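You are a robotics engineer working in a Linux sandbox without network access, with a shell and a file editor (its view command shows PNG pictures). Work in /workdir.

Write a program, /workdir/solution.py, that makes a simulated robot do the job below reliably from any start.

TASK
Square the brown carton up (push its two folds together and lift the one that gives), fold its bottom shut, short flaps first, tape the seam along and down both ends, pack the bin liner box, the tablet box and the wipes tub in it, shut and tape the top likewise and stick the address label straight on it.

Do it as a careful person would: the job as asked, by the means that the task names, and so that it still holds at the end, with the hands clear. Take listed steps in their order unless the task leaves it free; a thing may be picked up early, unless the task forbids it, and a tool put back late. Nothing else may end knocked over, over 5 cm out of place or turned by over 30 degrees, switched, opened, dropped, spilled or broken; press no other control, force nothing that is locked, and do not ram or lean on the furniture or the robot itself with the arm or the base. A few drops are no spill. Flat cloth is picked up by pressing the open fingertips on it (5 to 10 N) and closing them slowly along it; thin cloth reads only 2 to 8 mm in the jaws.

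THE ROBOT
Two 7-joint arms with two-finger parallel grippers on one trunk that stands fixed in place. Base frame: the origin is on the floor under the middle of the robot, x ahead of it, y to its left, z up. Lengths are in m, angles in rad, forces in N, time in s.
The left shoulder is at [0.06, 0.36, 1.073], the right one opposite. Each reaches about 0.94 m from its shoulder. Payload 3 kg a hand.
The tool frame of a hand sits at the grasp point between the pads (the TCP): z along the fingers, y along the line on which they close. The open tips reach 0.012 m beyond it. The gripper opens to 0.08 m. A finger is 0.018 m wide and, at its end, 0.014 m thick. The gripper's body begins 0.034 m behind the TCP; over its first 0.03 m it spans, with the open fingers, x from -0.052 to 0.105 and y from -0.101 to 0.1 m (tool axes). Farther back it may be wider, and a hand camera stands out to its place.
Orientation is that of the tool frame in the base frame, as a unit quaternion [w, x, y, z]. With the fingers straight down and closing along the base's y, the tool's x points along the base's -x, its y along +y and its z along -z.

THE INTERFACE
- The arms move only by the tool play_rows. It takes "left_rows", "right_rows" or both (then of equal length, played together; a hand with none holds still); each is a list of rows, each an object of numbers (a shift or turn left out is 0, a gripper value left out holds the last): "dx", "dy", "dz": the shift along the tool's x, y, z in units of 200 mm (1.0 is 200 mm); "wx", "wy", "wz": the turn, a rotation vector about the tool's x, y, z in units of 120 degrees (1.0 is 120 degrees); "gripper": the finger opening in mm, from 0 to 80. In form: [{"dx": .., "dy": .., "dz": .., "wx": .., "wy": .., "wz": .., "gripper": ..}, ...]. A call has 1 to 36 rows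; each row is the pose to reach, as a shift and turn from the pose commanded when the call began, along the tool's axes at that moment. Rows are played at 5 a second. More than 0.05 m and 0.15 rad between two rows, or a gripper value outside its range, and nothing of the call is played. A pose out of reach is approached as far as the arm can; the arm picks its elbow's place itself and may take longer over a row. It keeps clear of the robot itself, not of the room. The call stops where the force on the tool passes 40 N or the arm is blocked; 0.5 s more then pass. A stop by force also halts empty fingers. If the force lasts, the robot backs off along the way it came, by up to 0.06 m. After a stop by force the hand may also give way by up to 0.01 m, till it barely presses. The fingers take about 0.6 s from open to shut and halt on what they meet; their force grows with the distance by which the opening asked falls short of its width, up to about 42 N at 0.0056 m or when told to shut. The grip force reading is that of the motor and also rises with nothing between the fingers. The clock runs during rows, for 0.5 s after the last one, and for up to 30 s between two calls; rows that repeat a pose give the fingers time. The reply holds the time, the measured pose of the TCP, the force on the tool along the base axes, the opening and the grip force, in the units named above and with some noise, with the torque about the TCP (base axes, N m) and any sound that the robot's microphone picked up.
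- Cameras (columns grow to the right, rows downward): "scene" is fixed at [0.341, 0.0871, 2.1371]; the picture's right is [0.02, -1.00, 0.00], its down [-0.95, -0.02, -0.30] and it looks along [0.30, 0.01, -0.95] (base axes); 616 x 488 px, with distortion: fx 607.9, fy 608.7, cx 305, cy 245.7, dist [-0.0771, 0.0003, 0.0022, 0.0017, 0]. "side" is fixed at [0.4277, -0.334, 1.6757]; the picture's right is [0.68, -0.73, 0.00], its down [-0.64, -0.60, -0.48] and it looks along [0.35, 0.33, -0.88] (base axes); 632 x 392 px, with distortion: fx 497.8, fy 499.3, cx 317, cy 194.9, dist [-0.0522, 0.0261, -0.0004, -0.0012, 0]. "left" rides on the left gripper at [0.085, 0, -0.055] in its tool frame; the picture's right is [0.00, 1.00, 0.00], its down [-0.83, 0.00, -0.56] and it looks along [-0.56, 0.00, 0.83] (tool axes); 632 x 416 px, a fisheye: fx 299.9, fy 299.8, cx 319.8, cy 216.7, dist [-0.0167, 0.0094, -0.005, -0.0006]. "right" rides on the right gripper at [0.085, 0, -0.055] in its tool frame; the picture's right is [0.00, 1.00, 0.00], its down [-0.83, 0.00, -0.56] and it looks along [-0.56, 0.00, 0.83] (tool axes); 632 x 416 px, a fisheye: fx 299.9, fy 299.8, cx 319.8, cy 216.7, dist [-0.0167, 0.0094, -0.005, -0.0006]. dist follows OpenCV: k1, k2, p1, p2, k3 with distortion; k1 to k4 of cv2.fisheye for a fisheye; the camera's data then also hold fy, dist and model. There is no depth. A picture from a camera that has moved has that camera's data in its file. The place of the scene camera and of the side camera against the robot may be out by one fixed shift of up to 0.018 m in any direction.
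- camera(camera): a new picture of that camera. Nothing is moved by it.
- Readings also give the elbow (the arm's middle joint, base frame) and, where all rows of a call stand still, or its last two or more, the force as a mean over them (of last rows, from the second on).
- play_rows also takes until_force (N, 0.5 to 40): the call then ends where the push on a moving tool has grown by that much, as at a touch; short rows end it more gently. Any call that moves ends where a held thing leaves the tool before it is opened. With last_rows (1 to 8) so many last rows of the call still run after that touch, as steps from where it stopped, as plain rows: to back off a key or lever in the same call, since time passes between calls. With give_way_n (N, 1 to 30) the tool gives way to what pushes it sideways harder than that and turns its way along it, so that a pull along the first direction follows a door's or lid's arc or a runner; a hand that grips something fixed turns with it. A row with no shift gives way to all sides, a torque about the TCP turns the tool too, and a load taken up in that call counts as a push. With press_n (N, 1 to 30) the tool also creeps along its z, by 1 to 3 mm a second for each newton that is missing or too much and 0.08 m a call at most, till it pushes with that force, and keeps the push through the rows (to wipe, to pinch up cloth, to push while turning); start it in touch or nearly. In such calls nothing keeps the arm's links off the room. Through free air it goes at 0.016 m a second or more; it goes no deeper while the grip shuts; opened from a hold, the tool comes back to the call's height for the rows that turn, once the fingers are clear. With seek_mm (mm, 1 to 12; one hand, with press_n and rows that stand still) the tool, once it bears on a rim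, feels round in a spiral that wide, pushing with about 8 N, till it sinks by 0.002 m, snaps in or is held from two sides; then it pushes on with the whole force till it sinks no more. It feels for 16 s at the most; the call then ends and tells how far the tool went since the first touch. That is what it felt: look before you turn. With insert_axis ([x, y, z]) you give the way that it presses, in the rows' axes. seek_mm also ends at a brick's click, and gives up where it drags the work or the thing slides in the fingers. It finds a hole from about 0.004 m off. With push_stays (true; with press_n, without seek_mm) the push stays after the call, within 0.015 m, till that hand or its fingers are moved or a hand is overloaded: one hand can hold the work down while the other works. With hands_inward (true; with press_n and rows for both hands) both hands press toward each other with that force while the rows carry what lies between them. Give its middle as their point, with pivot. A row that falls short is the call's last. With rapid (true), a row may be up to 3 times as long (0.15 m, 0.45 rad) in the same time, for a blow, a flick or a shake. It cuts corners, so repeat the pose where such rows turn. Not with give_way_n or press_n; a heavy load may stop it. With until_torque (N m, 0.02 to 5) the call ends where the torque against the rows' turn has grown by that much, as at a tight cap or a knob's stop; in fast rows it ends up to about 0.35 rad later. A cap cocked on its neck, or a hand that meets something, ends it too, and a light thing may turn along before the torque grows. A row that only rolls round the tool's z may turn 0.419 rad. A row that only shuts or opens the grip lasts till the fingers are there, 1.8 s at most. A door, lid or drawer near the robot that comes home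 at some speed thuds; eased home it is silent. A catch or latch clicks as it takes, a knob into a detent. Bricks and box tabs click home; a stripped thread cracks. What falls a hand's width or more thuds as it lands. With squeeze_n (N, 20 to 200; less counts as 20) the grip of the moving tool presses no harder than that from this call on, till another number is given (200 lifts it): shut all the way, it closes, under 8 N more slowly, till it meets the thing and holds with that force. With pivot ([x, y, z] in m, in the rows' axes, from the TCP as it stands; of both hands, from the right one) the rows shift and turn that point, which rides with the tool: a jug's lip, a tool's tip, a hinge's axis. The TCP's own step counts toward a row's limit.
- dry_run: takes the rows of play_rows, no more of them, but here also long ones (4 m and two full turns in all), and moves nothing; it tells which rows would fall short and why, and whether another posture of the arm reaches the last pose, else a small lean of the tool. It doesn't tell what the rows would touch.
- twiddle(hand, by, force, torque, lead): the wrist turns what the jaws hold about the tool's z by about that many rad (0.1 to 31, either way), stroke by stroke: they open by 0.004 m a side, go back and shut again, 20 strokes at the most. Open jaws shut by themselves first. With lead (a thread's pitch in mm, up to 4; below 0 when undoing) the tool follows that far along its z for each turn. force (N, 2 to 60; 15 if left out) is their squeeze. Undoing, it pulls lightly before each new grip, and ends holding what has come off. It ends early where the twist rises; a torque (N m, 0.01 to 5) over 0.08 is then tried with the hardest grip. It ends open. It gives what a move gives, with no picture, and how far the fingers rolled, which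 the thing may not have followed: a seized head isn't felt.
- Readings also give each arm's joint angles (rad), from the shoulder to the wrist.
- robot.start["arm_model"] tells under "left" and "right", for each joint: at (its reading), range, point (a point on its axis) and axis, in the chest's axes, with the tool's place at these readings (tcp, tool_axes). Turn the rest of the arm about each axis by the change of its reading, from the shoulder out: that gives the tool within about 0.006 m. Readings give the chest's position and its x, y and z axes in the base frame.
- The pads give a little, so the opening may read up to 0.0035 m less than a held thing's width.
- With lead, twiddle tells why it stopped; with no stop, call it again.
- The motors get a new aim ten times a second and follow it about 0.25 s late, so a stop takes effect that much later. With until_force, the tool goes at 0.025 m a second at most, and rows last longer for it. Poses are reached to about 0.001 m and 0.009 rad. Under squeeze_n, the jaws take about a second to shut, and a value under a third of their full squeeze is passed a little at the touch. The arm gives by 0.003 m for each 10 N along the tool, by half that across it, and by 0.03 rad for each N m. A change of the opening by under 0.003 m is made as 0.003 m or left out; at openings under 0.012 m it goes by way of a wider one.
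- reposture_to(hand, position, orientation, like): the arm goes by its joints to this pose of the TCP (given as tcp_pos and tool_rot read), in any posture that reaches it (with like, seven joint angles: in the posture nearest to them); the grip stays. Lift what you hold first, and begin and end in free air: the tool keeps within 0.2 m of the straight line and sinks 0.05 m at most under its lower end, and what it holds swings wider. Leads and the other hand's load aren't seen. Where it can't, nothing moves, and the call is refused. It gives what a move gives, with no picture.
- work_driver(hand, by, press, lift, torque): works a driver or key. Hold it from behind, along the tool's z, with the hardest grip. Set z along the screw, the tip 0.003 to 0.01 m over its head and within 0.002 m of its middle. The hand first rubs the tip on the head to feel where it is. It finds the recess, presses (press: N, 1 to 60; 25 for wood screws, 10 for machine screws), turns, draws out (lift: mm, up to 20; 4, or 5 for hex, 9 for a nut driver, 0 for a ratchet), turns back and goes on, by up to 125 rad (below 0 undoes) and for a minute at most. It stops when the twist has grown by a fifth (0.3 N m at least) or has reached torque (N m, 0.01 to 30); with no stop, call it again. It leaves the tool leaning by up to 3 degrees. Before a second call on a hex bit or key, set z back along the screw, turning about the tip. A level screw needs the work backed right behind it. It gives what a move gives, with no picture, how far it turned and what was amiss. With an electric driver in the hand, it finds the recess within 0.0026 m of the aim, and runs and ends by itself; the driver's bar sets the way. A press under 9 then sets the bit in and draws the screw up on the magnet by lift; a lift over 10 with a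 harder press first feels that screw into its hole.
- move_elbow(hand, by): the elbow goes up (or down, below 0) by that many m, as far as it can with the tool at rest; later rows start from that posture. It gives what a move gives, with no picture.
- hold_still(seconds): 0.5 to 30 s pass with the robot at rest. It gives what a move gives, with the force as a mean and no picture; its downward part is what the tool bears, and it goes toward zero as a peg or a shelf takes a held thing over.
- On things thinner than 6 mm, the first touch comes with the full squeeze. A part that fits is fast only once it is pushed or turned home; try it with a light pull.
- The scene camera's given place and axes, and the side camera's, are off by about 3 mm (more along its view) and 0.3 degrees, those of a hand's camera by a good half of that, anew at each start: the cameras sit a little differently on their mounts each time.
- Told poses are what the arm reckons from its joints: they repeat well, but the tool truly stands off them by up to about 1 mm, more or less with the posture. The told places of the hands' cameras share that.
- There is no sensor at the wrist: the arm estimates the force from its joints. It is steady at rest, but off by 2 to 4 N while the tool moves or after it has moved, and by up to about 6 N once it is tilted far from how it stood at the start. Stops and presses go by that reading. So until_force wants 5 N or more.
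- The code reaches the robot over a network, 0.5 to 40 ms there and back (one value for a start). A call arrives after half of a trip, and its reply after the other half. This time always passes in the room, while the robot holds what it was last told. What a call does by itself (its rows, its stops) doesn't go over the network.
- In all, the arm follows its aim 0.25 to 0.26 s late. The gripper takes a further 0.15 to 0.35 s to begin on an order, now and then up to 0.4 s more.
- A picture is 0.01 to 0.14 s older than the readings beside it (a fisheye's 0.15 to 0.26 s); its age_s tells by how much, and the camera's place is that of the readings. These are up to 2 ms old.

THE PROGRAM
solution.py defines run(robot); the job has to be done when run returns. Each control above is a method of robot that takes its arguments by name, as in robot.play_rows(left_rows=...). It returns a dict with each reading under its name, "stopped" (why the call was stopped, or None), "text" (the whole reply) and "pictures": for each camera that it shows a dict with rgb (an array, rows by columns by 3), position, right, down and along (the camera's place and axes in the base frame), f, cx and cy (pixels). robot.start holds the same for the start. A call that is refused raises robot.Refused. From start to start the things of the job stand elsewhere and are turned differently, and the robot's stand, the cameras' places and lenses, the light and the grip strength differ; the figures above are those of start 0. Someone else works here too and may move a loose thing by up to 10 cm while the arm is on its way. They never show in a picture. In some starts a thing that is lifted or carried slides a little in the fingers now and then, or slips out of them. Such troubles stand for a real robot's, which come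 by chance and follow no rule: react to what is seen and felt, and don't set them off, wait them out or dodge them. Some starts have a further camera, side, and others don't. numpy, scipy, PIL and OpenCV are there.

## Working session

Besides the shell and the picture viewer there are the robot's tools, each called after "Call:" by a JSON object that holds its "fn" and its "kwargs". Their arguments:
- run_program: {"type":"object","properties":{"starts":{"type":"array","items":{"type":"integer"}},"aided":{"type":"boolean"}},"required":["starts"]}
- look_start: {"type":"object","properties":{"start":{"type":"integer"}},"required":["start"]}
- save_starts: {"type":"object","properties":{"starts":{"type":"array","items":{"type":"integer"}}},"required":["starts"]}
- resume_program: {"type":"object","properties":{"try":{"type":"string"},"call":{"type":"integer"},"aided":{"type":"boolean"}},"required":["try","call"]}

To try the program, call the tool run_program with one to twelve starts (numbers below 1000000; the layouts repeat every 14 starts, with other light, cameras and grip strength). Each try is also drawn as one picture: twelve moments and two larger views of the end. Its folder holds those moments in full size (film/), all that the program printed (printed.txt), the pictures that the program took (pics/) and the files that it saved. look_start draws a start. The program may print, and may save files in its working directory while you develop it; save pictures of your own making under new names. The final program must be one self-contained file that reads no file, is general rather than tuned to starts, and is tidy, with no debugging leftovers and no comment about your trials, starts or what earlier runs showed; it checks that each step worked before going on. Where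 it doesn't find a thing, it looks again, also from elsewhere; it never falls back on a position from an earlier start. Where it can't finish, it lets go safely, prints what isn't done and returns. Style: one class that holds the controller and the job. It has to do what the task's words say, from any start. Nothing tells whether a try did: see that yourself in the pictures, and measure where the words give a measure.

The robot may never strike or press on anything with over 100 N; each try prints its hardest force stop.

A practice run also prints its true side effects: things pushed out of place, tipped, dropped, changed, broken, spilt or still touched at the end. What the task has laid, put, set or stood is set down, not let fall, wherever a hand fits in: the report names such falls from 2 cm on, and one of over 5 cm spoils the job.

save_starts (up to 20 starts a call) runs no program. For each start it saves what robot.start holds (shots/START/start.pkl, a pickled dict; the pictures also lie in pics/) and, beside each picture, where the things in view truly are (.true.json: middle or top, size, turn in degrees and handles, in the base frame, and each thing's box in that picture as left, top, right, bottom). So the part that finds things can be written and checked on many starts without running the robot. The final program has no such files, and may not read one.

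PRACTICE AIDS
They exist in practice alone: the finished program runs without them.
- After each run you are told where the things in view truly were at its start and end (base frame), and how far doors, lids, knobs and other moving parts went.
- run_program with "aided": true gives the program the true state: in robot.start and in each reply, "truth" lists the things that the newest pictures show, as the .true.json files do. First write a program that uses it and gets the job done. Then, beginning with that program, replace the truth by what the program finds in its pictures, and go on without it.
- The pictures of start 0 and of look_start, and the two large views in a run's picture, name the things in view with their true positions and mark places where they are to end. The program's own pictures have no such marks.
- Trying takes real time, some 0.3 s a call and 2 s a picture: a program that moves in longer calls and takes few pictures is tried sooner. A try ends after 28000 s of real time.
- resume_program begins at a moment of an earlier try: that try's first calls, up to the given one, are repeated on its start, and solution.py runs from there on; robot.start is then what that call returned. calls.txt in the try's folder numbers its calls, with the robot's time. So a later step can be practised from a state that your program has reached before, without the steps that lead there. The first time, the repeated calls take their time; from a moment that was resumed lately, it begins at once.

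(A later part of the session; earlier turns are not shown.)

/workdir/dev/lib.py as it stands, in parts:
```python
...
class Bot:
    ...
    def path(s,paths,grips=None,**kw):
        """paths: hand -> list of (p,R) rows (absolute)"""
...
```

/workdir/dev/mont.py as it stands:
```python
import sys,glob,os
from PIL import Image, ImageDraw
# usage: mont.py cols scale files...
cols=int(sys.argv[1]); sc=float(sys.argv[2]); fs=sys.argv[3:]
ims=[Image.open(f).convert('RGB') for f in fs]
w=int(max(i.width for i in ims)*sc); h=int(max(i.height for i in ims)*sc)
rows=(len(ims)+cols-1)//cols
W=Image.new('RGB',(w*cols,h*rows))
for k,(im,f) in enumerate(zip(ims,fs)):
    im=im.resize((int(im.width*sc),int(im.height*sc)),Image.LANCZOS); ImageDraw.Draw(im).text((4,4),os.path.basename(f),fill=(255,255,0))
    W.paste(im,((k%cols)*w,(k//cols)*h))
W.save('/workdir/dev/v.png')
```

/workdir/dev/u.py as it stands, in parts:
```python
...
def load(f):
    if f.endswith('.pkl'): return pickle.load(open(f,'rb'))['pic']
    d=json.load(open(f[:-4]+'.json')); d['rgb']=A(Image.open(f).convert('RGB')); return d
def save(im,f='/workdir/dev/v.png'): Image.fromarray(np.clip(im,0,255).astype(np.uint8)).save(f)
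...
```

```bash
cd /workdir; cat dev/lib.py
```

```text
import numpy as np, cv2, pickle, time
from scipy.spatial.transform import Rotation as Rot, Slerp
np.set_printoptions(precision=4, suppress=True, linewidth=200)
A=np.array
def unit(v):
    v=np.asarray(v,float); return v/np.linalg.norm(v)
def rx(d): return Rot.from_euler('x',d,degrees=True).as_matrix()
def ry(d): return Rot.from_euler('y',d,degrees=True).as_matrix()
def rz(d): return Rot.from_euler('z',d,degrees=True).as_matrix()
DOWN=np.diag([-1.,1,-1])
def frame(z,x=None,y=None):
    z=unit(z)
    if x is not None:
        x=unit(A(x,float)-z*np.dot(x,z)); y=np.cross(z,x)
    else:
        y=unit(A(y,float)-z*np.dot(y,z)); x=np.cross(y,z)
    return np.column_stack([x,y,z])
def qmat(q): return Rot.from_quat([q[1],q[2],q[3],q[0]]).as_matrix()
def mquat(R):
    q=Rot.from_matrix(R).as_quat(); return [float(q[3]),float(q[0]),float(q[1]),float(q[2])]
def rvec(R): return Rot.from_matrix(R).as_rotvec()
CAMP=A([0.085,0,-0.055]); CAMA=unit([-0.5637,0,0.826])
L,R_='left','right'
class Bot:
    def __init__(s,robot):
        s.robot=robot; s.last=robot.start; s.cmd={}; s.grip={}; s.n=0; s.log=[]
        for h in (L,R_):
            s.cmd[h]=s.pose(h); s.grip[h]=None
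    def sync(s,*hs):
        for h in hs or (L,R_): s.cmd[h]=s.pose(h)
    def pose(s,h):
        return A(s.last[h+'_tcp_pos'],float), qmat(s.last[h+'_tool_rot'])
    def force(s,h): return A(s.last[h+'_force'])
    def width(s,h): return s.last[h+'_gripper_width']
    def show(s,tag='',hs=(L,R_),q=False):
        o=f"{tag} t={s.last['time']:.0f}"
        for h in hs:
            p,R=s.pose(h); f=lambda v,n=1:'['+' '.join(f'{x:.{n}f}' for x in v)+']'
            o+=f" |{h[0]} {f(p*1000,0)} e{f((p-s.cmd[h][0])*1000)} F{f(s.force(h))} w{s.width(h)*1000:.1f}"
            if q: o+=f" T{f(s.last[h+'_ft_torque'],2)} q{f(s.last[h+'_joint angles'],2)}"
        print(o)
        for l in s.last['text'].split('\n'):
            if not l.startswith(('left_','right_','time','chest','truth','left joints','right joints','stops so far','taken')): print('   >>',l[:110])
    def take(s,r):
        s.last={**s.last,**r}; return r
    def path(s,paths,grips=None,**kw):
        """paths: hand -> list of (p,R) rows (absolute)"""
        n=max(len(v) for v in paths.values()); grips=grips or {}
        for a in range(0,n,36):
            args={}
            for h,ps in paths.items():
                p0,R0=s.cmd[h]; rows=[]
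                for i in range(a,min(n,a+36)):
                    p,R=ps[min(i,len(ps)-1)]
                    d=R0.T@(p-p0)/0.2; w=rvec(R0.T@R)/np.radians(120)
                    row=dict(dx=d[0],dy=d[1],dz=d[2],wx=w[0],wy=w[1],wz=w[2])
                    g=grips.get(h)
                    if g is not None: row['gripper']=g[min(i,len(g)-1)] if isinstance(g,(list,np.ndarray)) else g
                    rows.append({k:float(v) for k,v in row.items()})
                args[h+'_rows']=rows
            r=s.take(s.robot.play_rows(**args,**kw))
            for h,ps in paths.items():
                s.cmd[h]=ps[min(a+35,n-1,len(ps)-1)]
                if r['stopped'] or 'press_n' in kw or 'give_way_n' in kw or 'short by' in r['text']: s.cmd[h]=s.pose(h)
            if r['stopped']: break
        return r
    def interp(s,a,b,n):
        w=rvec(a[1].T@b[1])
        return [(a[0]+(b[0]-a[0])*t,a[1]@Rot.from_rotvec(w*t).as_matrix()) for t in np.arange(1,n+1)/n]
    def steps(s,a,b,v,w): return max(1,int(np.ceil(max(np.linalg.norm(b[0]-a[0])/v,np.linalg.norm(rvec(a[1].T@b[1]))/w))))
    def move(s,goals,v=0.035,w=0.13,grips=None,**kw):
        """goals: hand -> (p,R) or list of them"""
        paths={}
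        for h,g in goals.items():
            if isinstance(g,tuple): g=[g]
            cur=s.cmd[h]; ps=[]
            for p,R in g:
                b=(cur[0] if p is None else A(p,float),cur[1] if R is None else R)
                ps+=s.interp(cur,b,s.steps(cur,b,v,w)); cur=b
            paths[h]=ps
        return s.path(paths,grips,**kw)
    def go(s,h,p=None,R=None,g=None,**kw): return s.move({h:(p,R)},grips={h:g} if g is not None else None,**kw)
    def by(s,h,d,**kw): return s.go(h,s.cmd[h][0]+A(d),**kw)
    def jaw(s,h,g,n=1,**kw): return s.path({h:[s.cmd[h]]*n},{h:g},**kw)
    def pic(s,c,tag=None):
        r=s.take(s.robot.camera(camera=c)); pc=r['pictures'][c]
        s.n+=1; name=f"p{s.n:02d}_{c}" + (f'_{tag}' if tag else '')
        pickle.dump(dict(pic=pc,truth=r.get('truth'),reply={k:v for k,v in s.last.items() if k not in('pictures','truth')}),open(name+'.pkl','wb'))
        return pc
    def campose(s,eye,at,up=(0,0,1)):
        """tool pose with the hand camera at eye looking at `at`; up: the picture's down direction (fingers side)"""
        al=unit(A(at,float)-A(eye,float))
        Rc=frame(al,y=up); Rt=frame(CAMA,x=(0,1,0))
        R=Rc@Rt.T
        return A(eye,float)-R@CAMP,R
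    def truth(s):
        t=s.last.get('truth')
        if isinstance(t,dict): t=t.get('things',t)
        return {x['name']:x for x in (t or [])}
def project(pc,P):
    P=np.asarray(P,float); d=P-A(pc['position']); x=d@A(pc['right']); y=d@A(pc['down']); z=d@A(pc['along']); k=pc['dist']
    if pc['model']=='fisheye':
        r=np.hypot(x,y)+1e-12; t=np.arctan2(r,z); t2=t*t
        sc=t*(1+t2*(k[0]+t2*(k[1]+t2*(k[2]+t2*k[3]))))/r; u=x*sc; v=y*sc; bad=t>1.3
    else:
        zz=np.maximum(z,1e-6); a=x/zz; c=y/zz; r2=a*a+c*c; g=1+r2*(k[0]+r2*(k[1]+r2*k[4]))
        u=a*g+2*k[2]*a*c+k[3]*(r2+2*a*a); v=c*g+k[2]*(r2+2*c*c)+2*k[3]*a*c; bad=(z<=0)|(r2>1.5)
    uv=np.stack([pc['cx']+pc['f']*u,pc['cy']+pc['fy']*v],-1); uv[bad]=-1e4
    return uv
def rays(pc,uv):
    uv=np.asarray(uv,float).reshape(-1,2); K=A([[pc['f'],0,pc['cx']],[0,pc['fy'],pc['cy']],[0,0,1.]]); k=A(pc['dist'],float)
    if pc['model']=='fisheye':
        m=(uv-[pc['cx'],pc['cy']])/[pc['f'],pc['fy']]; r=np.hypot(*m.T)+1e-12; t=r.copy()
        for _ in range(8):
            t2=t*t; t=r/(1+t2*(k[0]+t2*(k[1]+t2*(k[2]+t2*k[3]))))
        c=np.column_stack([m*(np.sin(t)/r)[:,None],np.cos(t)])
    else:
        m=cv2.undistortPoints(uv.reshape(-1,1,2),K,k).reshape(-1,2); c=np.column_stack([m,np.ones(len(m))]); c/=np.linalg.norm(c,axis=1)[:,None]
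    return c@A([pc['right'],pc['down'],pc['along']])
def onplane(pc,uv,o,n=(0,0,1)):
    if np.isscalar(o): o=[0,0,o]
    d=rays(pc,uv); c=A(pc['position']); return c+d*(((A(o)-c)@A(n,float))/(d@A(n,float)))[:,None]
def rectify(pc,o,ex,ey,w,h,res):
    """picture of the plane o+ex*col*res+ey*row*res"""
    u,v=np.meshgrid(np.arange(w)*res,np.arange(h)*res)
    uv=project(pc,A(o)+u[...,None]*A(ex)+v[...,None]*A(ey)).astype(np.float32)
    return cv2.remap(pc['rgb'],uv[...,0],uv[...,1],cv2.INTER_CUBIC)
QUIET=[0]
def state(b,tag='',cams=('scene',),force=False):
    T={}
    if QUIET[0] and not force: return T
    for c in cams:
        b.pic(c,tag); T.update(b.truth())
    o='   '
    c=T.get('brown carton')
    if c: o+=f"front {c['centre']} {c['yaw']} t{c['tilt']} "
    for k in ('left wall','back wall','left bottom','right bottom','front bottom','back bottom','left top','right top','front top','back top'):
        for n,t in T.items():
            if k in n and abs(t.get('now',0))>0.5: o+=f"{k.split()[0][0]}{k.split()[1][0].upper()}={t.get('now')} "
    print(o); return T
TZ=0.75
def drag(b,h,a,R0,c,R1,f=5):
    b.go(h,[a[0],a[1],0.85],R0,g=80); b.go(h,[a[0],a[1],TZ+0.03],v=0.02)
    b.by(h,[0,0,-0.02],until_force=6,v=0.003); b.show('touch',[h])
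    z=b.cmd[h][0][2]
    b.go(h,[c[0],c[1],z],R1,v=0.015,w=0.08,press_n=f); b.show('drag',[h]); b.by(h,[0,0,0.08])
GU=0.035
ROLLER=A([-(0.235-GU),-0.034,0])   # in tool frame
def gunpose(roller,s,lean):
    """roller centre, travel direction s (horizontal), lean in degrees (handle toward travel)"""
    s=unit(s); up=A([0,0,1.]); t=np.radians(lean)
    x=up*np.cos(t)+s*np.sin(t); y=-(s*np.cos(t)-up*np.sin(t)); R=np.column_stack([x,y,np.cross(x,y)])
    return A(roller)-R@ROLLER,R
def getgun(b,hp,yaw):
    R=rz(yaw)@DOWN; hp=A(hp)+rz(yaw)@[GU,0,0]
    b.go(R_,hp+[0,0,0.12],R,g=60); b.go(R_,hp+[0,0,0.001],v=0.02); b.jaw(R_,0); b.show('gripgun',[R_]); b.by(R_,[0,0,0.2],v=0.025)
UP=A([0,0,1.])


def square(b,o,e,back,lift,top=134,skip=False):
    """o: backstop fold (xy), e: direction to the giving fold"""
    o=A([o[0],o[1],TZ]); e=A([e[0],e[1],0.]); fw=np.cross(UP,e); fw*=np.sign(fw[0])
    def stop(d,tau,hE=None):
        tau=np.radians(tau); Rb=frame(e*np.sin(tau)-UP*np.cos(tau),x=e)
        if hE is None: hE=0.002+0.018*np.sin(tau)
        return o+e*d+UP*hE-Rb@[0.009,0,0.012],Rb
    def hook(a,d,rad=0.):
        t=np.radians(a); lam=np.radians(np.interp(a,[6,25],[18,26])); psi=np.radians(28)
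        zt=fw*np.sin(lam)-UP*np.cos(lam); gg=-fw*np.cos(lam)-UP*np.sin(lam)
        xt=gg*np.cos(psi)-e*np.sin(psi); yt=e*np.cos(psi)+gg*np.sin(psi)
        r=0.15-rad
        fold=o+e*(d+0.22+r*np.cos(t)+0.0035*np.sin(t)*(a<90))+UP*(0.007+r*np.sin(t)+np.interp(a,[15,40],[0.003,0]))
        return fold-UP*0.08*np.sin(psi)*np.sin(lam)-(xt*0.009+yt*0.04+zt*0.012),frame(zt,x=xt)
    def play(ps,**kw): return b.path({back:[p[0] for p in ps],lift:[p[1] for p in ps]},**kw)
    if skip: return hook
    pb,pl=stop(-0.008,2),hook(2,0.008)
    b.move({back:(pb[0]+UP*0.12,pb[1]),lift:(pl[0]+UP*0.12,pl[1])},grips={back:40,lift:80})
    b.move({back:(pb[0]+UP*0.02,pb[1]),lift:(pl[0]+UP*0.02,pl[1])},v=0.025); play([(b.cmd[back],b.cmd[lift])]*2); b.sync()
    b.move({back:pb,lift:pl},v=0.01); b.show('down')
    f0=b.force(lift)-b.force(back); g=0.0
    for i in range(8):
        play([(stop(-g,2),hook(2,g))]*2)
        f=(b.force(lift)-b.force(back)-f0)@e/2
        if f>28: break
        g-=np.clip((31-f)*0.0005,0.001,0.008)
    g0=g+f*0.0005; SH=0.08
    def one(a,sh=None):
        k=np.interp(a,[6,18,30],[f,9,2])*0.0005
        if sh is None: sh=np.interp(a,[28,60],[0,SH])
        return stop(sh-g0+k,np.interp(a,[2,24,72],[2,2,46])),hook(a,sh+g0-k)
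    play([one(a) for a in (3,4.5,6)]); b.show('a6'); state(b)
    play([one(a) for a in np.r_[np.arange(8,20,2),np.arange(20,75,3)]]); b.show('a74'); state(b)
    play([one(a,SH) for a in np.arange(71,22,-4)]+[(stop(SH-0.006,2),hook(20,SH+0.002))]); state(b)
    b.move({back:[stop(SH-0.015,2),stop(SH-0.012,58,0.0238)]},v=0.01,w=0.12); b.sync(back); state(b)
    def two(a):
        t=np.radians(a); d=min(((h-0.0035)*np.cos(t)-0.0035)/np.sin(t)+k for h,k in ((0.0085,0.0095),(0.0238,0)))
        return stop(SH+d+0.001,58,0.0238),hook(a,SH,np.interp(a,[20,60,86,100,120],[0,0.001,0.009,0.008,0.001]))
    b.move({back:two(20)[0]},v=0.008); b.show('seat')
    play([two(a) for a in np.arange(20,51,3)]); b.show('b50'); state(b)
    play([two(a) for a in np.arange(53,87,3)]); b.show('b86'); state(b)
    p,R=b.cmd[back]; b.move({back:[(p-e*0.02+UP*0.005,R),(p-e*0.04+UP*0.16,R),(p-e*0.22+UP*0.25-fw*0.1,DOWN)]}); b.show('Lout'); state(b)
    b.path({lift:[two(a)[1] for a in np.linspace(90,top,12)]}); b.show('top',[lift]); state(b)
    b.path({lift:[hook(a,SH,-0.002) for a in np.arange(top,95,-4)]}); b.show('back',[lift]); state(b)
    b.by(lift,e*0.04+UP*0.03); b.by(lift,e*0.1+UP*0.05-fw*0.1)
def rollpose(pt,inw,phi,beta=42):
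    """pt: middle between the fingertips' contact edges; inw: unit vector into the carton; phi: lean about base y"""
    inw=unit(inw); ax=inw*np.sign(inw[1]); d=Rot.from_rotvec(ax*np.radians(phi)).apply(-UP); be=np.radians(beta)
    R=frame(inw*np.sin(be)+d*np.cos(be),x=-inw)
    return A(pt)-R@[-0.009,0,0.012],R
def roll(b,c,ey,half0,grip,phi0,turn,c1,hw=0.1135,beta=42,leave=True,come=True):
    """c: xy of the bounding box's middle; ey: roll axis (to the left); half0=(along x, up) ; grip: (dx,h)"""
    ey=unit([ey[0],ey[1],0]); ex=np.cross(ey,UP)
    mid0=A([c[0],c[1],TZ+half0[1]]); g=ex*grip[0]+UP*(grip[1]-half0[1])
    def poses(mid,ang,gap):
        Q=Rot.from_rotvec(ey*np.radians(ang)).as_matrix()
        return {h:rollpose(mid+Q@g+s*ey*(hw+gap),-s*ey,phi0+ang,beta) for h,s in ((L,1),(R_,-1))}
    def play(ps,**kw): return b.path({h:[p[h] for p in ps] for h in (L,R_)},**kw)
    P=poses(mid0,0,0.025)
    if come: b.move({h:(A([*P[h][0][:2],TZ+0.30]),P[h][1]) for h in P},grips={L:50,R_:50})
    b.move(P,v=0.025); play([P]*2); b.show('beside',q=True); b.sync()
    b.move(poses(mid0,0,-0.005),v=0.008); b.show('squeeze')
    mid1=A([c1[0],c1[1],TZ+half0[0]]); ps=[]
    for t in np.linspace(0,1,17):
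        a=np.radians(90*t); m=mid0+(mid1-mid0)*t; m[2]=TZ+0.02+half0[1]*np.cos(a)+half0[0]*np.sin(a)
        ps.append(poses(m,turn*90*t,-0.005))
    play([poses(mid0+UP*0.01,0,-0.005)]+ps); b.show('turned',q=True); state(b,'turned')
    b.move(poses(mid1+UP*0.001,turn*90,-0.005),v=0.006); b.show('set')
    P=poses(mid1,turn*90,0.025); b.move(P,v=0.008)
    if leave: b.move({h:(A([*P[h][0][:2],TZ+0.36]),P[h][1]) for h in P})
def park(b): b.move({L:([0.45,0.40,1.15],DOWN),R_:([0.45,-0.42,1.15],DOWN)})
HOME={L:[-0.18,-0.197,0.035,2.405,0.009,0.934,-0.15],R_:[0.56,-0.253,0.161,2.316,0.045,1.077,0.695]}
def repost(b,h,p,R,like=None):
    b.take(b.robot.reposture_to(hand=h,position=[float(v) for v in p],orientation=mquat(R),like=like or [0,0.3,0,2.0,0,0.85,0])); b.sync(h)
class Box:
    def __init__(s,c,yaw,top):
        s.o=A([c[0],c[1],top]); s.ex=rz(yaw)@[1,0,0]; s.ey=rz(yaw)@[0,1,0]
    def p(s,x,y,z): return s.o+s.ex*x+s.ey*y+UP*z
    def short(s,sg,th,r,x=0):
        t=np.radians(th); return s.p(x,sg*(0.11175-r*np.sin(t)+0.00175*np.cos(t)),-0.004+r*np.cos(t)+0.00175*np.sin(t))
    def long(s,sg,th,r,y=0,side=1):
        t=np.radians(th); return s.p(sg*(0.07675-r*np.sin(t)+side*0.00175*np.cos(t)),y,r*np.cos(t)+side*0.00175*np.sin(t))
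TIP=A([[x,y,0.012] for x in (-0.009,0.009) for y in (-0.014,0.014)])
def touch(pt,n,R,tip=TIP):
    """TCP that puts the fingertip's leading corner on pt of a face with normal n"""
    W=tip@R.T; d=W@n; m=d<d.min()+1e-4
    return pt-W[m].mean(0)
def both(b,ps,**kw): return b.path({h:[p[h] for p in ps] for h in (L,R_)},**kw)
def shifted(P,d): return {h:(P[h][0]+A(d),P[h][1]) for h in P}
def fold_short(b,B,top=116,dwell=2,only=False):
    F=np.column_stack([B.ex,B.ey,UP])
    def P(th,gap=0):
        o={}; r=np.interp(th,[30,60,90,120],[0.062,0.052,0.04,0.032]); t=np.radians(th)
        for h,sg in ((L,1),(R_,-1)):
            R=F@rx(-38*sg)@rz(-30*sg)@ry(6)@DOWN; n=sg*B.ey*np.cos(t)+UP*np.sin(t)
            p=touch(B.short(sg,th,r)+n*gap,n,R); p-=B.ex*((p-B.o)@B.ex)
            o[h]=(p,R)
        return o
    if only: return P
    b.move(shifted(P(0,0.02),UP*0.06),grips={L:0,R_:0}); b.move(P(0,0.02)); b.sync()
    both(b,[P(0,0.01)]+[P(t) for t in np.linspace(0,90,16)]); b.show('s90'); state(b,'s90')
    both(b,[P(t) for t in np.linspace(95,top,5)]); b.show('stop'); state(b,'stop',('scene','side'))
    if dwell: b.take(b.robot.hold_still(seconds=dwell))
    both(b,[P(t) for t in np.linspace(top-6,20,10)]); b.move({h:(b.cmd[h][0]+UP*0.06+B.ey*s*0.05,None) for h,s in ((L,1),(R_,-1))})
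def swing(b,B,c1,turn=90):
    """pinch the near long flap and turn the carton"""
    yaw=np.degrees(np.arctan2(B.ex[1],B.ex[0]))
    def P(t):
        Bt=Box(B.o[:2]+(A(c1)-B.o[:2])*t,yaw+(turn-yaw)*t,B.o[2])
        return Bt.p(-0.07675,0,0.066),frame(-UP,x=Bt.ey)
    p,R=P(0); b.move({R_:[(p+UP*0.08,R),(p,R)]},grips={R_:40}); b.jaw(R_,0); b.show('pinch',[R_])
    b.path({R_:[P(t) for t in np.linspace(0,1,18)[1:]]}); b.show('swung',[R_]); b.jaw(R_,30); b.by(R_,[0,0,0.08])
    return Box(c1,turn,B.o[2])
def fold_long(b,B,dwell=5):
    def P(th,gap=0):
        o={}; r=np.interp(th,[30,90],[0.062,0.05]); t=np.radians(th); le=np.radians(30)
        for h,sg in ((L,1),(R_,-1)):
            R=frame(-UP*np.cos(le)-sg*B.ex*np.sin(le),x=sg*B.ex); n=sg*B.ex*np.cos(t)+UP*np.sin(t)
            o[h]=(touch(B.long(sg,th,r)+n*gap,n,R),R)
        return o
    b.move(shifted(P(0,0.02),UP*0.06),grips={L:40,R_:40}); b.move(P(0,0.02)); b.sync()
    both(b,[P(0,0.01)]+[P(t) for t in np.linspace(0,48,9)]); b.show('l48'); state(b,'l48')
    both(b,[P(t) for t in np.linspace(54,91,7)]); b.show('l90'); state(b,'l90',('scene','side'))
    if dwell: b.take(b.robot.hold_still(seconds=dwell))
    both(b,[P(t) for t in np.linspace(84,30,7)]); b.move({h:(b.cmd[h][0]+UP*0.06+B.ex*s*0.08,None) for h,s in ((L,1),(R_,-1))})
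def lean(B,sg,deg,cam):
    """hand leaning out to side sg; cam=+1 camera outward, -1 inward; jaws along the seam"""
    t=np.radians(deg); return frame(-UP*np.cos(t)-sg*B.ex*np.sin(t),x=cam*sg*B.ex)
def p_splay(B,th,gap=0):
    o={}; t=np.radians(th)
    for h,sg,cam in ((L,1,1),(R_,-1,1)):
        R=lean(B,sg,8,cam); n=-(sg*B.ex*np.cos(t)+UP*np.sin(t))
        o[h]=(touch(B.long(sg,th,np.interp(th,[-60,-10],[0.05,0.052]),0.0,-1)+n*gap,n,R),R)
    return o
def p_crease(B,sg,th,dz=0):
    R=lean(B,-1,12,-1); t=np.radians(th); far=sg*B.ey[0]>0
    le=np.interp(th,[20,75],[18,0])*far; R=Rot.from_rotvec(B.ex*np.radians(-le*np.sign(B.ex[1]))).as_matrix()@R
    tip=B.p(-0.012,sg*(0.11175-0.076*np.sin(t)),-0.004+0.076*np.cos(t)+0.00175*np.sin(t))
    if th>90: tip=tip+UP*0.018*np.tan(t-np.pi/2)
    return tip+UP*(dz-np.interp(th,[0,25,45],[0.003,0.003,0.001]))-R@[-0.009,-0.004*sg*np.sign(R[:,1]@B.ey),0.012],R
def p_hold(B,z):
    R=lean(B,-1,28,-1); return B.p(-0.02,0,z)-R@[-0.009,0,0.012],R
def p_push(B,sg,th,gap=0,y=0):
    t=np.radians(th); n=sg*B.ex*np.cos(t)+UP*np.sin(t)
    R=lean(B,1,np.interp(th,[-30,60,90],[75,70,52]),1) if sg>0 else lean(B,-1,np.interp(th,[-40,20],[60,42]),-1)
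    return touch(B.long(sg,th,np.interp(th,[-15,40],[0.071,0.055]) if sg>0 else 0.058,y)+n*gap,n,R),R
def wait(b,t): b.take(b.robot.hold_still(seconds=t))
def up(P,d): return (P[0]+(UP*d if np.isscalar(d) else A(d)),P[1])
def splay(b,B):
    b.move(shifted(p_splay(B,0,0.012),UP*0.07),grips={L:0,R_:0}); b.move(p_splay(B,0,0.012),v=0.02); b.sync()
    both(b,[p_splay(B,t) for t in np.linspace(0,-77,12)]); b.show('splay'); wait(b,8); state(b,'splay')
    both(b,[p_splay(B,t) for t in np.linspace(-68,-28,4)]); b.move(shifted(p_splay(B,-28),UP*0.07))
def crease(b,B,sg,top=108):
    b.move({R_:[up(p_crease(B,sg,0),0.04),p_crease(B,sg,0,0.008)]},grips={R_:0})
    b.path({R_:[p_crease(B,sg,t) for t in np.linspace(0,top,18)]}); b.show('crease',[R_]); wait(b,8); state(b,'crease')
    b.path({R_:[p_crease(B,sg,t) for t in np.linspace(top-8,50,5)]}); b.by(R_,UP*0.07)
def locate(b,top,tag='',cams=('scene',)):
    T=state(b,tag,cams,True); c=T['brown carton']; yaw=c['yaw']; ins=T['brown carton inside']['top']
    W=[t['centre'] for n,t in T.items() if n in('brown carton back wall',)]
    e=rz(yaw)@[0,1,0]; e*=np.sign(e@(A(ins)-c['centre'])); mid=A(c['centre'])+e*0.0768
    sh=[t['now']-90 if 'back wall' in n else 90-t['now'] for n,t in T.items() if n.endswith('wall')]
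    if W: mid=(A(W[0])+c['centre'])/2
    y=(yaw+90+90)%180-90
    if y<-45: y+=180
    print('   box',mid[:2],y,'shear',sh[:1]); return Box(mid,y,top)
def shut_long(b,B):
    b.move({R_:[up(p_hold(B,0.033),0.07),p_hold(B,0.04)],L:[up(p_push(B,1,-37,0.02),B.ex*0.03+UP*0.08),up(p_push(B,1,-37,0.02),B.ex*0.03),p_push(B,1,-37,0.02)]},grips={R_:80,L:0}); b.sync()
    b.go(R_,*p_hold(B,-0.011),v=0.008); b.show('hold'); state(b,'hold',('right',))
    b.path({L:[p_push(B,1,-37,0.01)]+[p_push(B,1,t) for t in np.linspace(-37,5,9)]}); b.show('A5'); state(b,'A5',('right',))
    b.path({L:[p_push(B,1,t) for t in np.linspace(9,40,9)]}); b.show('A40'); state(b,'A40',('right',))
    b.path({L:[p_push(B,1,t) for t in np.linspace(45,70,6)]}); b.show('A70'); state(b,'A70',('right',))
    b.by(R_,UP*0.02); b.by(R_,-b.cmd[R_][1][:,2]*0.09); b.show('out'); state(b,'out',('right',))
    b.path({L:[p_push(B,1,t) for t in np.linspace(75,95,5)]}); b.show('A90'); state(b,'A90',('right',))
    b.move({R_:[up(p_push(B,-1,-37,0.02),UP*0.08-B.ex*0.04),up(p_push(B,-1,-37,0.02),-B.ex*0.04),p_push(B,-1,-37,0.02)]},grips={R_:0})
    b.path({R_:[p_push(B,-1,-37,0.01)]+[p_push(B,-1,t) for t in np.linspace(-37,92,19)]}); b.show('B90'); state(b,'B90',('scene','side'))
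def release_long(b,B):
    both(b,[{L:p_push(B,1,t),R_:p_push(B,-1,t)} for t in np.linspace(86,40,6)])
    b.move({h:(b.cmd[h][0]+UP*0.07+B.ex*s*0.08,None) for h,s in ((L,1),(R_,-1))})
def p_both(B,z,y=0.078): return B.p(0,y,z+0.012),frame(-UP,x=B.ey)
def putgun(b,hp,yaw,du=0):
    R=rz(yaw)@DOWN; hp=A(hp)+rz(yaw)@[GU+du,0,0]
    b.move({R_:[([0.55,-0.33,1.15],None),(hp+[0,0,0.28],R),(hp+[0,0,0.02],R)]}); b.by(R_,[0,0,-0.03],until_force=6,v=0.004); b.show('gundown',[R_]); b.jaw(R_,60); b.by(R_,[0,0,0.2])
def p_item(B,lat,along,h,lam,gam=0,half=0.0225,lift=0,depth=0.007,floor=-0.095):
    """TCP pose that rests an item's lowest edge on the floor; along = where the item's middle ends"""
    Q=Rot.from_rotvec(B.ex*np.radians(gam)).as_matrix()
    edge=B.p(lat,along-half,floor+lift)
    return edge+Q@(B.ey*half+UP*(h-depth)),Q@lean(B,1,lam,-1)
def pick(b,c,yaw,h,lam,depth=0.007):
    """yaw: direction of the camera side"""
    R=lean(Box([0,0],yaw+180,0),1,lam,-1); p=A([c[0],c[1],TZ+h-depth])
    b.move({L:[(p+UP*0.16,R),(p+UP*0.04,R)]},grips={L:75}); b.sync(L); b.go(L,p,R,v=0.012); b.jaw(L,0,squeeze_n=20); b.show('grip',[L],q=True); b.by(L,UP*0.24,v=0.025)
def place(b,B,lat,along,h,lam,gam,half,floor,w):
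    def P(t,lift): 
        return p_item(B,lat,along*t,h,lam,gam*t,half,lift,floor=floor)
    b.move({L:[P(0,0.20)]}); b.sync(L); b.move({L:P(0,0.06)},v=0.015); b.show('in',[L],q=True)
    b.path({L:[P(t,0.06-0.05*t) for t in np.linspace(0,1,9)[1:]]}); b.show('tilted',[L],q=True)
    b.move({L:P(1,0.001)},v=0.004); b.show('set',[L]); state(b,'set',('scene',))
    b.jaw(L,w*1000+12)
    b.path({L:[P(1,0.012),P(1,0.025)]+[P(t,0.09-0.065*t) for t in np.linspace(1,0,7)[1:]]}); b.move({L:P(0,0.21)},v=0.03); b.show('out',[L])
    T=state(b,'placed',('left',)); print([(n,t['centre'],t['yaw'],t['tilt']) for n,t in T.items() if n.endswith(('box','tub')) and t['centre'][1]<0.1])
def tape(b,B,hp,yaw):
    def G(y,z,le=0): return gunpose(B.p(0,y,z),B.ey,le)
    b.move({L:[up(p_both(B,0.1),B.ex*0.05),p_both(B,0.06)],R_:([hp[0],hp[1]+0.02,1.05],rz(yaw)@DOWN)},grips={L:36,R_:60}); b.sync(L)
    b.go(L,*p_both(B,-0.003),v=0.01); b.show('both',q=True); state(b,'both',('left',))
    getgun(b,hp,yaw); b.show('lifted',[R_],q=True)
    P=G(-0.146,-0.055)
    b.move({R_:[([0.68,-0.36,1.12],None),([0.72,-0.30,1.18],P[1]),up(P,0.10),P]}); b.show('beside',q=True)
    b.path({R_:[G(y,-0.055) for y in (-0.136,-0.128,-0.124,-0.12,-0.117,-0.117,-0.117)]}); b.show('press',q=True); state(b,'press',('scene','side'))
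    b.path({R_:[G(-0.117,z) for z in np.linspace(-0.05,-0.011,8)]+[G(-0.118,-0.005),G(-0.119,0.002),G(-0.119,0.009),G(-0.117,0.015),G(-0.112,0.018),G(-0.104,0.018),G(-0.098,0.018)]}); b.show('over',[R_])
    b.path({R_:[G(-0.098,0.014),G(-0.098,0.012)]+[G(y,0.012) for y in np.linspace(-0.095,-0.065,8)]}); b.show('top'); state(b,'top',('scene',))
    R=lean(B,1,45,1); P=(touch(B.p(0.052,0.02,0.00175),UP,R),R)
    b.by(L,UP*0.03); b.move({L:[up(P,A([0,0.06,0.06])),up(P,0.01)]},grips={L:0}); b.sync(L); b.move({L:up(P,-0.006)},v=0.005); b.show('anchor')
    b.path({R_:[G(y,0.012) for y in np.linspace(-0.06,0.09,20)]}); b.show('along',[R_])
    b.path({R_:[G(0.09+0.01*t,0.012-0.003*t,55*t) for t in np.linspace(0,1,14)[1:]]}); b.show('lean',[R_],q=True)
    b.path({R_:[G(y,z,55) for y,z in ((0.106,0.010),(0.112,0.011),(0.118,0.010),(0.123,0.006),(0.125,0.0),(0.124,-0.006),(0.122,-0.012))]+[G(0.119,z,55) for z in np.linspace(-0.018,-0.06,8)]}); b.show('down',[R_],q=True); state(b,'down',('scene','side'))
    for le in (50,46,42):
        b.path({R_:[G(0.119,-0.06,le)]*3}); b.show(f'le{le}',[R_])
    b.path({R_:[G(0.125+0.008*i,-0.06,42) for i in range(6)]}); b.show('away',q=True)
    b.by(R_,[-0.03,-0.1,0.03]); b.by(L,[0,0.03,0.06]); b.go(L,[0.5,0.2,1.15],DOWN,g=80)
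    putgun(b,hp,yaw)
def p_label(pt,d,beta):
    """fingertips' meeting edge at pt; d horizontal direction in which the hand points; camera on the left"""
    d=unit(d); t=np.radians(beta); R=frame(d*np.cos(t)-UP*np.sin(t),x=np.cross(UP,d))
    return A(pt)-R[:,2]*0.012,R
```

```bash
cd /workdir; cat dev/ctl.py; cat dev/u.py; cat dev/kin.py; cat dev/last.sh
```

```text
import cv2
import numpy as np
from scipy.spatial.transform import Rotation
LEFT, RIGHT = "left", "right"
SIDE = {LEFT: 1, RIGHT: -1}
X, Y, UP = np.eye(3)
DOWN = np.diag([-1.0, 1.0, -1.0])
TABLE = 0.75
def unit(v): return np.asarray(v, float) / np.linalg.norm(v)
def turn(axis, degrees): return Rotation.from_rotvec(np.asarray(axis) * np.radians(degrees)).as_matrix()
def facing(z, x):
    z = unit(z); x = unit(x - z * np.dot(x, z)); return np.column_stack([x, np.cross(z, x), z])
def split(hand, R):
    x, y, z, w = Rotation.from_matrix(R @ DOWN).as_quat()
    twist = SIDE[hand] * (110 - (110 - SIDE[hand] * np.degrees(2 * np.arctan2(z, w))) % 360)
    return np.r_[Rotation.from_matrix(R @ DOWN @ turn(UP, -twist)).as_rotvec()[:2], np.radians(twist)]
def join(a): return Rotation.from_rotvec([a[0], a[1], 0]).as_matrix() @ turn(UP, np.degrees(a[2])) @ DOWN
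class Ctl:
    def __init__(self, robot):
        self.robot = robot; self.state = dict(robot.start); self.aim = {h: self.pose(h) for h in SIDE}; self.n=0
    def pose(self, hand):
        w, x, y, z = self.state[hand + "_tool_rot"]
        return np.array(self.state[hand + "_tcp_pos"]), Rotation.from_quat([x, y, z, w]).as_matrix()
    def play(self, paths, grips=None, step=0.045, swing=0.14, **options):
        count = max(map(len, paths.values()))
        ways = {h: [(p, split(h, R)) for p, R in [self.aim[h], *path] + path[-1:] * (count - len(path))] for h, path in paths.items()}
        poses = {h: [] for h in paths}
        for i in range(count):
            legs = {h: (way[i + 1][0] - way[i][0], way[i + 1][1] - way[i][1]) for h, way in ways.items()}
            n = int(max(max(np.linalg.norm(d) / step, (np.hypot(*a[:2]) + abs(a[2])) / swing) for d, a in legs.values())) + 1
            for h, (d, a) in legs.items():
                poses[h] += [(ways[h][i][0] + d * k / n, join(ways[h][i][1] + a * k / n)) for k in range(1, n + 1)]
        for first in range(0, len(poses[h]), 36):
            rows = {}
            for h in paths:
                p0, R0 = self.aim[h]; grip = {"gripper": float(grips[h])} if h in (grips or {}) else {}
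                rows[h + "_rows"] = [dict(zip(("dx", "dy", "dz", "wx", "wy", "wz"), np.r_[R0.T @ (p - p0) / 0.2, Rotation.from_matrix(R0.T @ R).as_rotvec(degrees=True) / 120].tolist()), **grip) for p, R in poses[h][first:first + 36]]
            r = self.robot.play_rows(**rows, **options); self.state.update(r)
            cut = r["stopped"] or "out of reach" in r["text"]
            for h in paths: self.aim[h] = self.pose(h) if cut else poses[h][first:first + 36][-1]
            if cut: print('CUT',repr(r['stopped']),[l for l in r['text'].split('\n') if 'reach' in l]); break
    def pic(self,c,tag):
        import pickle
        r=self.robot.camera(camera=c); self.n+=1
        pickle.dump(dict(pic=r['pictures'][c],truth=r.get('truth'),reply={k:v for k,v in self.state.items() if k not in('pictures','truth')}),open(f'p{self.n:02d}_{c}_{tag}.pkl','wb'))
        t=r.get('truth'); t=t['things'] if isinstance(t,dict) else t
        self.T.update({x['name']:x for x in t})
def run(robot):
    c=Ctl(robot); c.T={}; A=np.array; S=turn(Y,-8)@DOWN
    c.play({LEFT:[(A([0.6,0.28,1.10]),S)],RIGHT:[(A([0.6,-0.40,1.10]),S)]},{LEFT:80,RIGHT:80})
    c.pic(LEFT,'goods'); c.pic(RIGHT,'gun'); c.pic('scene','all')
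    c.play({RIGHT:[(A([0.58,-0.06,1.10]),DOWN)]}); c.pic(RIGHT,'flat')
    T0=dict(c.T)
    g=c.T['red tape gun']; R=turn(UP,g['yaw'])
    c.play({RIGHT:[(A(g['handles'][0])+R@[0.048,0,0.15],R@DOWN)]}); c.pic(RIGHT,'gunhover')
    for n in ('bin liner box','tablet box','wipes tub','address label'):
        t=c.T[n]; p=A(t['centre']); p[2]=0.93; p[0]=min(p[0],0.8)
        c.play({LEFT:[(p,DOWN)]}); c.pic(LEFT,n.split()[-2])
    c.play({LEFT:[(A([0.6,0.28,1.10]),S)],RIGHT:[(A([0.58,-0.06,1.10]),DOWN)]}); c.pic(LEFT,'goods'); c.pic(RIGHT,'flat')
    print([(n,t['centre'],c.T[n]['centre']) for n,t in T0.items() if np.linalg.norm(A(t['centre'])-c.T[n]['centre'])>0.005], c.T.get('leaflet'))
import sys,json,glob,os; sys.path.insert(0,'/workdir/dev')
from lib import *
from PIL import Image
def load(f):
    if f.endswith('.pkl'): return pickle.load(open(f,'rb'))['pic']
    d=json.load(open(f[:-4]+'.json')); d['rgb']=A(Image.open(f).convert('RGB')); return d
def save(im,f='/workdir/dev/v.png'): Image.fromarray(np.clip(im,0,255).astype(np.uint8)).save(f)
def grid(im,x0,y0,res,step=0.01,sy=1,lab=2):
    im=im.copy(); ov=im.copy(); h,w=im.shape[:2]
    for k in range(int(np.ceil(x0/step)),int((x0+w*res)/step)+1):
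        c=int(round((k*step-x0)/res)); cv2.line(ov,(c,0),(c,h),(0,255,255),1)
        if k%lab==0: cv2.putText(im,f'{k*step*1000:.0f}',(c+2,12),0,0.4,(255,255,0),1); cv2.putText(ov,f'{k*step*1000:.0f}',(c+2,12),0,0.4,(255,255,0),1)
    ys=sorted([y0,y0+sy*h*res])
    for k in range(int(np.ceil(ys[0]/step)),int(ys[1]/step)+1):
        r=int(round((k*step-y0)/res*sy)); cv2.line(ov,(0,r),(w,r),(0,255,255),1)
        if k%lab==0: cv2.putText(im,f'{k*step*1000:.0f}',(2,r-2),0,0.4,(255,255,0),1); cv2.putText(ov,f'{k*step*1000:.0f}',(2,r-2),0,0.4,(255,255,0),1)
    return cv2.addWeighted(im,0.75,ov,0.25,0)
import numpy as np, pickle
from scipy.spatial.transform import Rotation as Rot
from scipy.optimize import least_squares
import sys; sys.path.insert(0,'/workdir/dev')
from lib import *
ST=pickle.load(open('/workdir/shots/0/start.pkl','rb'))
def rod(a,t):
    K=np.array([[0,-a[2],a[1]],[a[2],0,-a[0]],[-a[1],a[0],0]]); return np.eye(3)+np.sin(t)*K+(1-np.cos(t))*K@K
class Arm:
    def __init__(s,h,st=ST):
        m=st['arm_model'][h]; s.at=A(m['at']); s.rng=A(m['range']); s.pt=A(m['point'])+A(st['chest position']); s.ax=A([unit(a) for a in m['axis']])
        s.tcp=A(m['tcp'])+A(st['chest position']); s.R=A(m['tool_axes']).T
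    def fk(s,q,full=False):
        R=np.eye(3); t=np.zeros(3); P=[];X=[]
        for i in range(7):
            p=R@s.pt[i]+t; a=R@s.ax[i]; P.append(p); X.append(a)
            Q=rod(a,q[i]-s.at[i]); R=Q@R; t=Q@(t-p)+p
        if full: return R@s.tcp+t,R@s.R,A(P),A(X)
        return R@s.tcp+t,R@s.R
    def ik(s,p,R,q0,it=60,margin=0.05):
        q=A(q0,float).copy(); lo=s.rng[:,0]+margin; hi=s.rng[:,1]-margin
        for _ in range(it):
            tp,tR,P,X=s.fk(q,True)
            e=np.r_[p-tp,0.3*rvec(R@tR.T)]
            if np.linalg.norm(e)<2e-4: break
            J=np.vstack([np.cross(X,tp-P).T,0.3*X.T])
            for k in range(3):
                dq=J.T@np.linalg.solve(J@J.T+1e-4*np.eye(6),e)
                bad=((q<=lo)&(dq<0))|((q>=hi)&(dq>0))
                if not bad.any(): break
                J[:,bad]=0
            q=np.clip(q+dq*min(1,0.25/np.abs(dq).max()),lo,hi)
        return q,np.linalg.norm(e)
    def all(s,p,R,n=30,seed=0):
        rg=np.random.default_rng(seed); out=[]
        for i in range(n):
            q0=s.at.copy()+rg.normal(0,0.8,7) if i else s.at
            q,e=s.ik(p,R,np.clip(q0,s.rng[:,0]+.1,s.rng[:,1]-.1))
            if e<1e-3: out.append(q)
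        return out
ARM={h:Arm(h) for h in (L,R_)}
def reach(h,p,R,n=8):
    a=ARM[h]; sols=a.all(A(p,float),R,n)
    if not sols: return None
    return max(sols,key=lambda q:np.minimum(q-a.rng[:,0],a.rng[:,1]-q).min()-0.1*np.abs(q-a.at).sum())
if __name__=='__main__':
    print(ARM[R_].fk([0.483, 0.272, 0.089, 1.988, -0.372, 0.614, 0.84]))
    for x in (0.5,0.6,0.7,0.8,0.85,0.9):
        for z in (0.76,0.85,0.95):
            print(x,z,[ reach(R_,[x,y,z],DOWN,3) is not None for y in (-0.4,-0.2,0,0.2,0.3)])
#!/bin/bash
# montage of the newest run's pictures: cols scale [sed range]
d=$(ls -d /workdir/runs/*/ | tail -1); cd $d/pics; python3 /workdir/dev/mont.py ${1:-3} ${2:-1} $(ls *.png | grep -v ^000 | sed -n "${3:-1,16}p")
```

```bash
cd /workdir; cat dev/col.py; cat dev/mont.py; cat dev/e1.py; ls runs | tail -30; ls runs/045_start15; ls shots/0 shots/0/pics; cat shots/0/pics/000_scene.true.json | head -c 3000
```

```text
import sys; sys.path.insert(0,'/workdir/dev')
from lib import *
def boxpts(x0,x1,y0,y1,z0,z1,d=0.005):
    g=[np.linspace(a,b,max(2,int(np.ceil(abs(b-a)/d))+1)) for a,b in ((x0,x1),(y0,y1),(z0,z1))]
    X,Y,Z=np.meshgrid(*g,indexing='ij'); m=np.zeros(X.shape,bool); m[[0,-1]]=True; m[:,[0,-1]]=True; m[:,:,[0,-1]]=True
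    return np.column_stack([X[m],Y[m],Z[m]])
def fingers(w):
    o=[]
    for s in (1,-1):
        for z in np.linspace(0.012,-0.034,16):
            t=np.interp(z,[-0.018,0.012],[0.026,0.014])
            for y in np.linspace(0,t,4):
                for x in (-0.009,0,0.009): o.append([x,s*(w/2+y),z])
    return A(o)
def _body():
    P=boxpts(-0.03,0.03,-0.101,0.101,-0.105,-0.034); P[:,0]*=np.interp(P[:,2],[-0.06,-0.034],[1,0.7])
    return P
def _cyl(r,z0,z1):
    return A([[r*np.cos(a),r*np.sin(a),z] for a in np.linspace(0,6.28,40) for z in np.arange(z1,z0,-0.008)])
PARTS=dict(body=_body(),black=boxpts(-0.052,-0.028,-0.016,0.016,-0.078,-0.045),cam=np.vstack([boxpts(0.07,0.105,-0.012,0.012,-0.08,-0.048,0.004),np.linspace([0.03,0,-0.092],[0.085,0,-0.06],12)]),
  link=np.vstack([_cyl(0.046,-0.25,-0.11),boxpts(-0.025,0.025,-0.09,-0.04,-0.15,-0.115,0.008)]))
def sdf(P,box):
    c,R,h=box; q=np.abs((P-c)@R)-h
def carton(short=(0,0),long=(0,0)):
    """boxes in the carton frame (x across, y along, z=0 at wall top); index 0: + side"""
    o={}
        o[f'wl{i}']=(A([s*0.07675,0,-0.0505]),np.eye(3),A([0.00175,0.111,0.0505]))
        o[f'ws{i}']=(A([0,s*0.11175,-0.0525]),np.eye(3),A([0.076,0.00175,0.0485]))
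        R=ry(-s*long[i]); o[f'L{i}']=(A([s*0.07675,0,0])+R@[0,0,0.038],R,A([0.00175,0.11,0.038]))
        R=rx(s*short[i]); o[f'S{i}']=(A([0,s*0.11175,-0.004])+R@[0,0,0.038],R,A([0.072,0.00175,0.038]))
    return o
def clear(p,R,boxes,parts=None):
    out={}
    for n,P in (parts or PARTS).items():
        W=p+P@R.T; out[n]=min((sdf(W,b).min(),k) for k,b in boxes.items())
    return out
import sys,glob,os
from PIL import Image, ImageDraw
# usage: mont.py cols scale files...
cols=int(sys.argv[1]); sc=float(sys.argv[2]); fs=sys.argv[3:]
ims=[Image.open(f).convert('RGB') for f in fs]
w=int(max(i.width for i in ims)*sc); h=int(max(i.height for i in ims)*sc)
rows=(len(ims)+cols-1)//cols
W=Image.new('RGB',(w*cols,h*rows))
for k,(im,f) in enumerate(zip(ims,fs)):
    im=im.resize((int(im.width*sc),int(im.height*sc)),Image.LANCZOS); ImageDraw.Draw(im).text((4,4),os.path.basename(f),fill=(255,255,0))
    W.paste(im,((k%cols)*w,(k//cols)*h))
W.save('/workdir/dev/v.png')
def run(robot):
    b=Bot(robot); B=Box([0.666,-0.077],92.0,0.8525); d=-B.ey; F=B.p(0.037,-0.057,0.002)
    def lab(t):
        b.pic('side'); b.pic('right'); T=b.truth().get('address label'); b.show(t,[L]); print('   ',T and (T['centre'],T['yaw'],T['tilt'],T['foot_top_z']))
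    b.by(R_,[-0.05,-0.2,0.15]); b.go(R_,[0.69,-0.24,0.93],frame([0,1,-0.75],x=[1,0,0]) if 0 else frame([0,1,-0.3],x=[0,0,1])); b.show('look',[R_])
    b.by(L,UP*0.08); b.move({L:p_label(F-d*0.077+UP*0.09,d,30)}); wait(b,1); lab('hang')
    for dx,dz,be in ((0.077,0.064,30),(0.086,0.05,38),(0.092,0.038,48),(0.094,0.03,55)):
        b.move({L:p_label(F-d*dx+UP*dz,d,be)},v=0.004,w=0.05); lab(f'{dz}')
    b.jaw(L,14); lab('open')
    b.by(L,-d*0.03+UP*0.02,v=0.004); lab('out')
    b.by(L,-d*0.03+UP*0.08); lab('away')
019_start0
020_start0
021_start0
022_start0
023_start0
024_start0
025_start0
026_start0
027_start0
028_start0
029_start0
030_start0
031_start0
032_start0
033_start0
034_start0
035_start0
036_start0
037_start0
038_start0
039_start0
040_start0
041_start0
042_start0
043_start0
044_start0
045_start15
045_start16
045_start17
045_start19
calls.txt
film
film.png
p01_left_goods.pkl
p02_right_gun.pkl
p03_scene_all.pkl
p04_right_flat.pkl
p05_right_gunhover.pkl
p06_left_liner.pkl
p07_left_tablet.pkl
p08_left_wipes.pkl
p09_left_address.pkl
p10_left_goods.pkl
p11_right_flat.pkl
pics
printed.txt
solution.py
shots/0:
pics
start.pkl

shots/0/pics:
000_left.json
000_left.png
000_left.true.json
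000_right.json
000_right.png
000_right.true.json
000_scene.json
000_scene.png
000_scene.true.json
000_side.json
000_side.png
000_side.true.json
{"time_s": 0.0, "things": [{"name": "brown carton", "centre": [0.74, 0.025, 0.752], "size": [0.22, 0.101, 0.004], "yaw": -90.0, "tilt": 0, "foot_top_z": [0.75, 0.753]}, {"name": "bin liner box", "centre": [0.708, 0.396, 0.772], "size": [0.105, 0.045, 0.045], "yaw": 97.0, "tilt": 0, "foot_top_z": [0.75, 0.795], "box": [152, 258, 201, 285]}, {"name": "brown carton inside", "top": [0.695, 0.025, 0.828], "size": [0.208, 0.138], "yaw": -90.0}, {"name": "tablet box", "centre": [0.768, 0.261, 0.775], "size": [0.075, 0.042, 0.05], "yaw": -127.0, "tilt": 0, "foot_top_z": [0.75, 0.8], "box": [217, 230, 254, 267]}, {"name": "wipes tub", "centre": [0.607, 0.333, 0.785], "size": [0.048, 0.048, 0.071], "yaw": 42.0, "tilt": 0, "foot_top_z": [0.75, 0.821], "box": [186, 301, 212, 327]}, {"name": "address label", "centre": [0.875, 0.31, 0.825], "size": [0.076, 0.114, 0.0], "yaw": -90.0, "tilt": 0, "foot_top_z": [0.824, 0.826], "box": [197, 174, 233, 221]}, {"name": "brown carton back bottom flap", "centre": [0.651, -0.125, 0.761], "handles": [[0.621, -0.161, 0.761]], "moves": "turns", "axis": [0.0, -1.0, 0.0], "pivot": [0.689, -0.125, 0.761], "now": 0.0, "shut_open": [90.0, 0.0], "box": [354, 285, 447, 321]}, {"name": "brown carton front bottom flap", "centre": [0.651, 0.025, 0.752], "handles": [[0.621, 0.061, 0.752]], "moves": "turns", "axis": [0.0, 1.0, 0.0], "pivot": [0.689, 0.025, 0.752], "now": 0.0, "shut_open": [90.0, 0.0], "box": [289, 286, 382, 319]}, {"name": "brown carton left bottom flap", "centre": [0.655, 0.06, 0.758], "handles": [[0.625, 0.036, 0.759]], "moves": "turns", "axis": [0.0, -1.0, 0.03], "pivot": [0.693, 0.06, 0.758], "now":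 0.0, "shut_open": [90.0, 0.0], "box": [289, 283, 351, 317]}]}
```

```bash
cd /workdir; cat > dev/a.py <<'E'
import sys; sys.path.insert(0,'/workdir/dev')
from u import *
fs=sorted(glob.glob('/workdir/runs/045_start15/*.pkl'))[:9]
ims=[cv2.resize(load(f)['rgb'],(632,416)) for f in fs]
save(np.vstack([np.hstack(ims[i:i+3]) for i in (0,3,6)]))
print(fs)
E
python3 dev/a.py
```

```text
['/workdir/runs/045_start15/p01_left_goods.pkl', '/workdir/runs/045_start15/p02_right_gun.pkl', '/workdir/runs/045_start15/p03_scene_all.pkl', '/workdir/runs/045_start15/p04_right_flat.pkl', '/workdir/runs/045_start15/p05_right_gunhover.pkl', '/workdir/runs/045_start15/p06_left_liner.pkl', '/workdir/runs/045_start15/p07_left_tablet.pkl', '/workdir/runs/045_start15/p08_left_wipes.pkl', '/workdir/runs/045_start15/p09_left_address.pkl']
```

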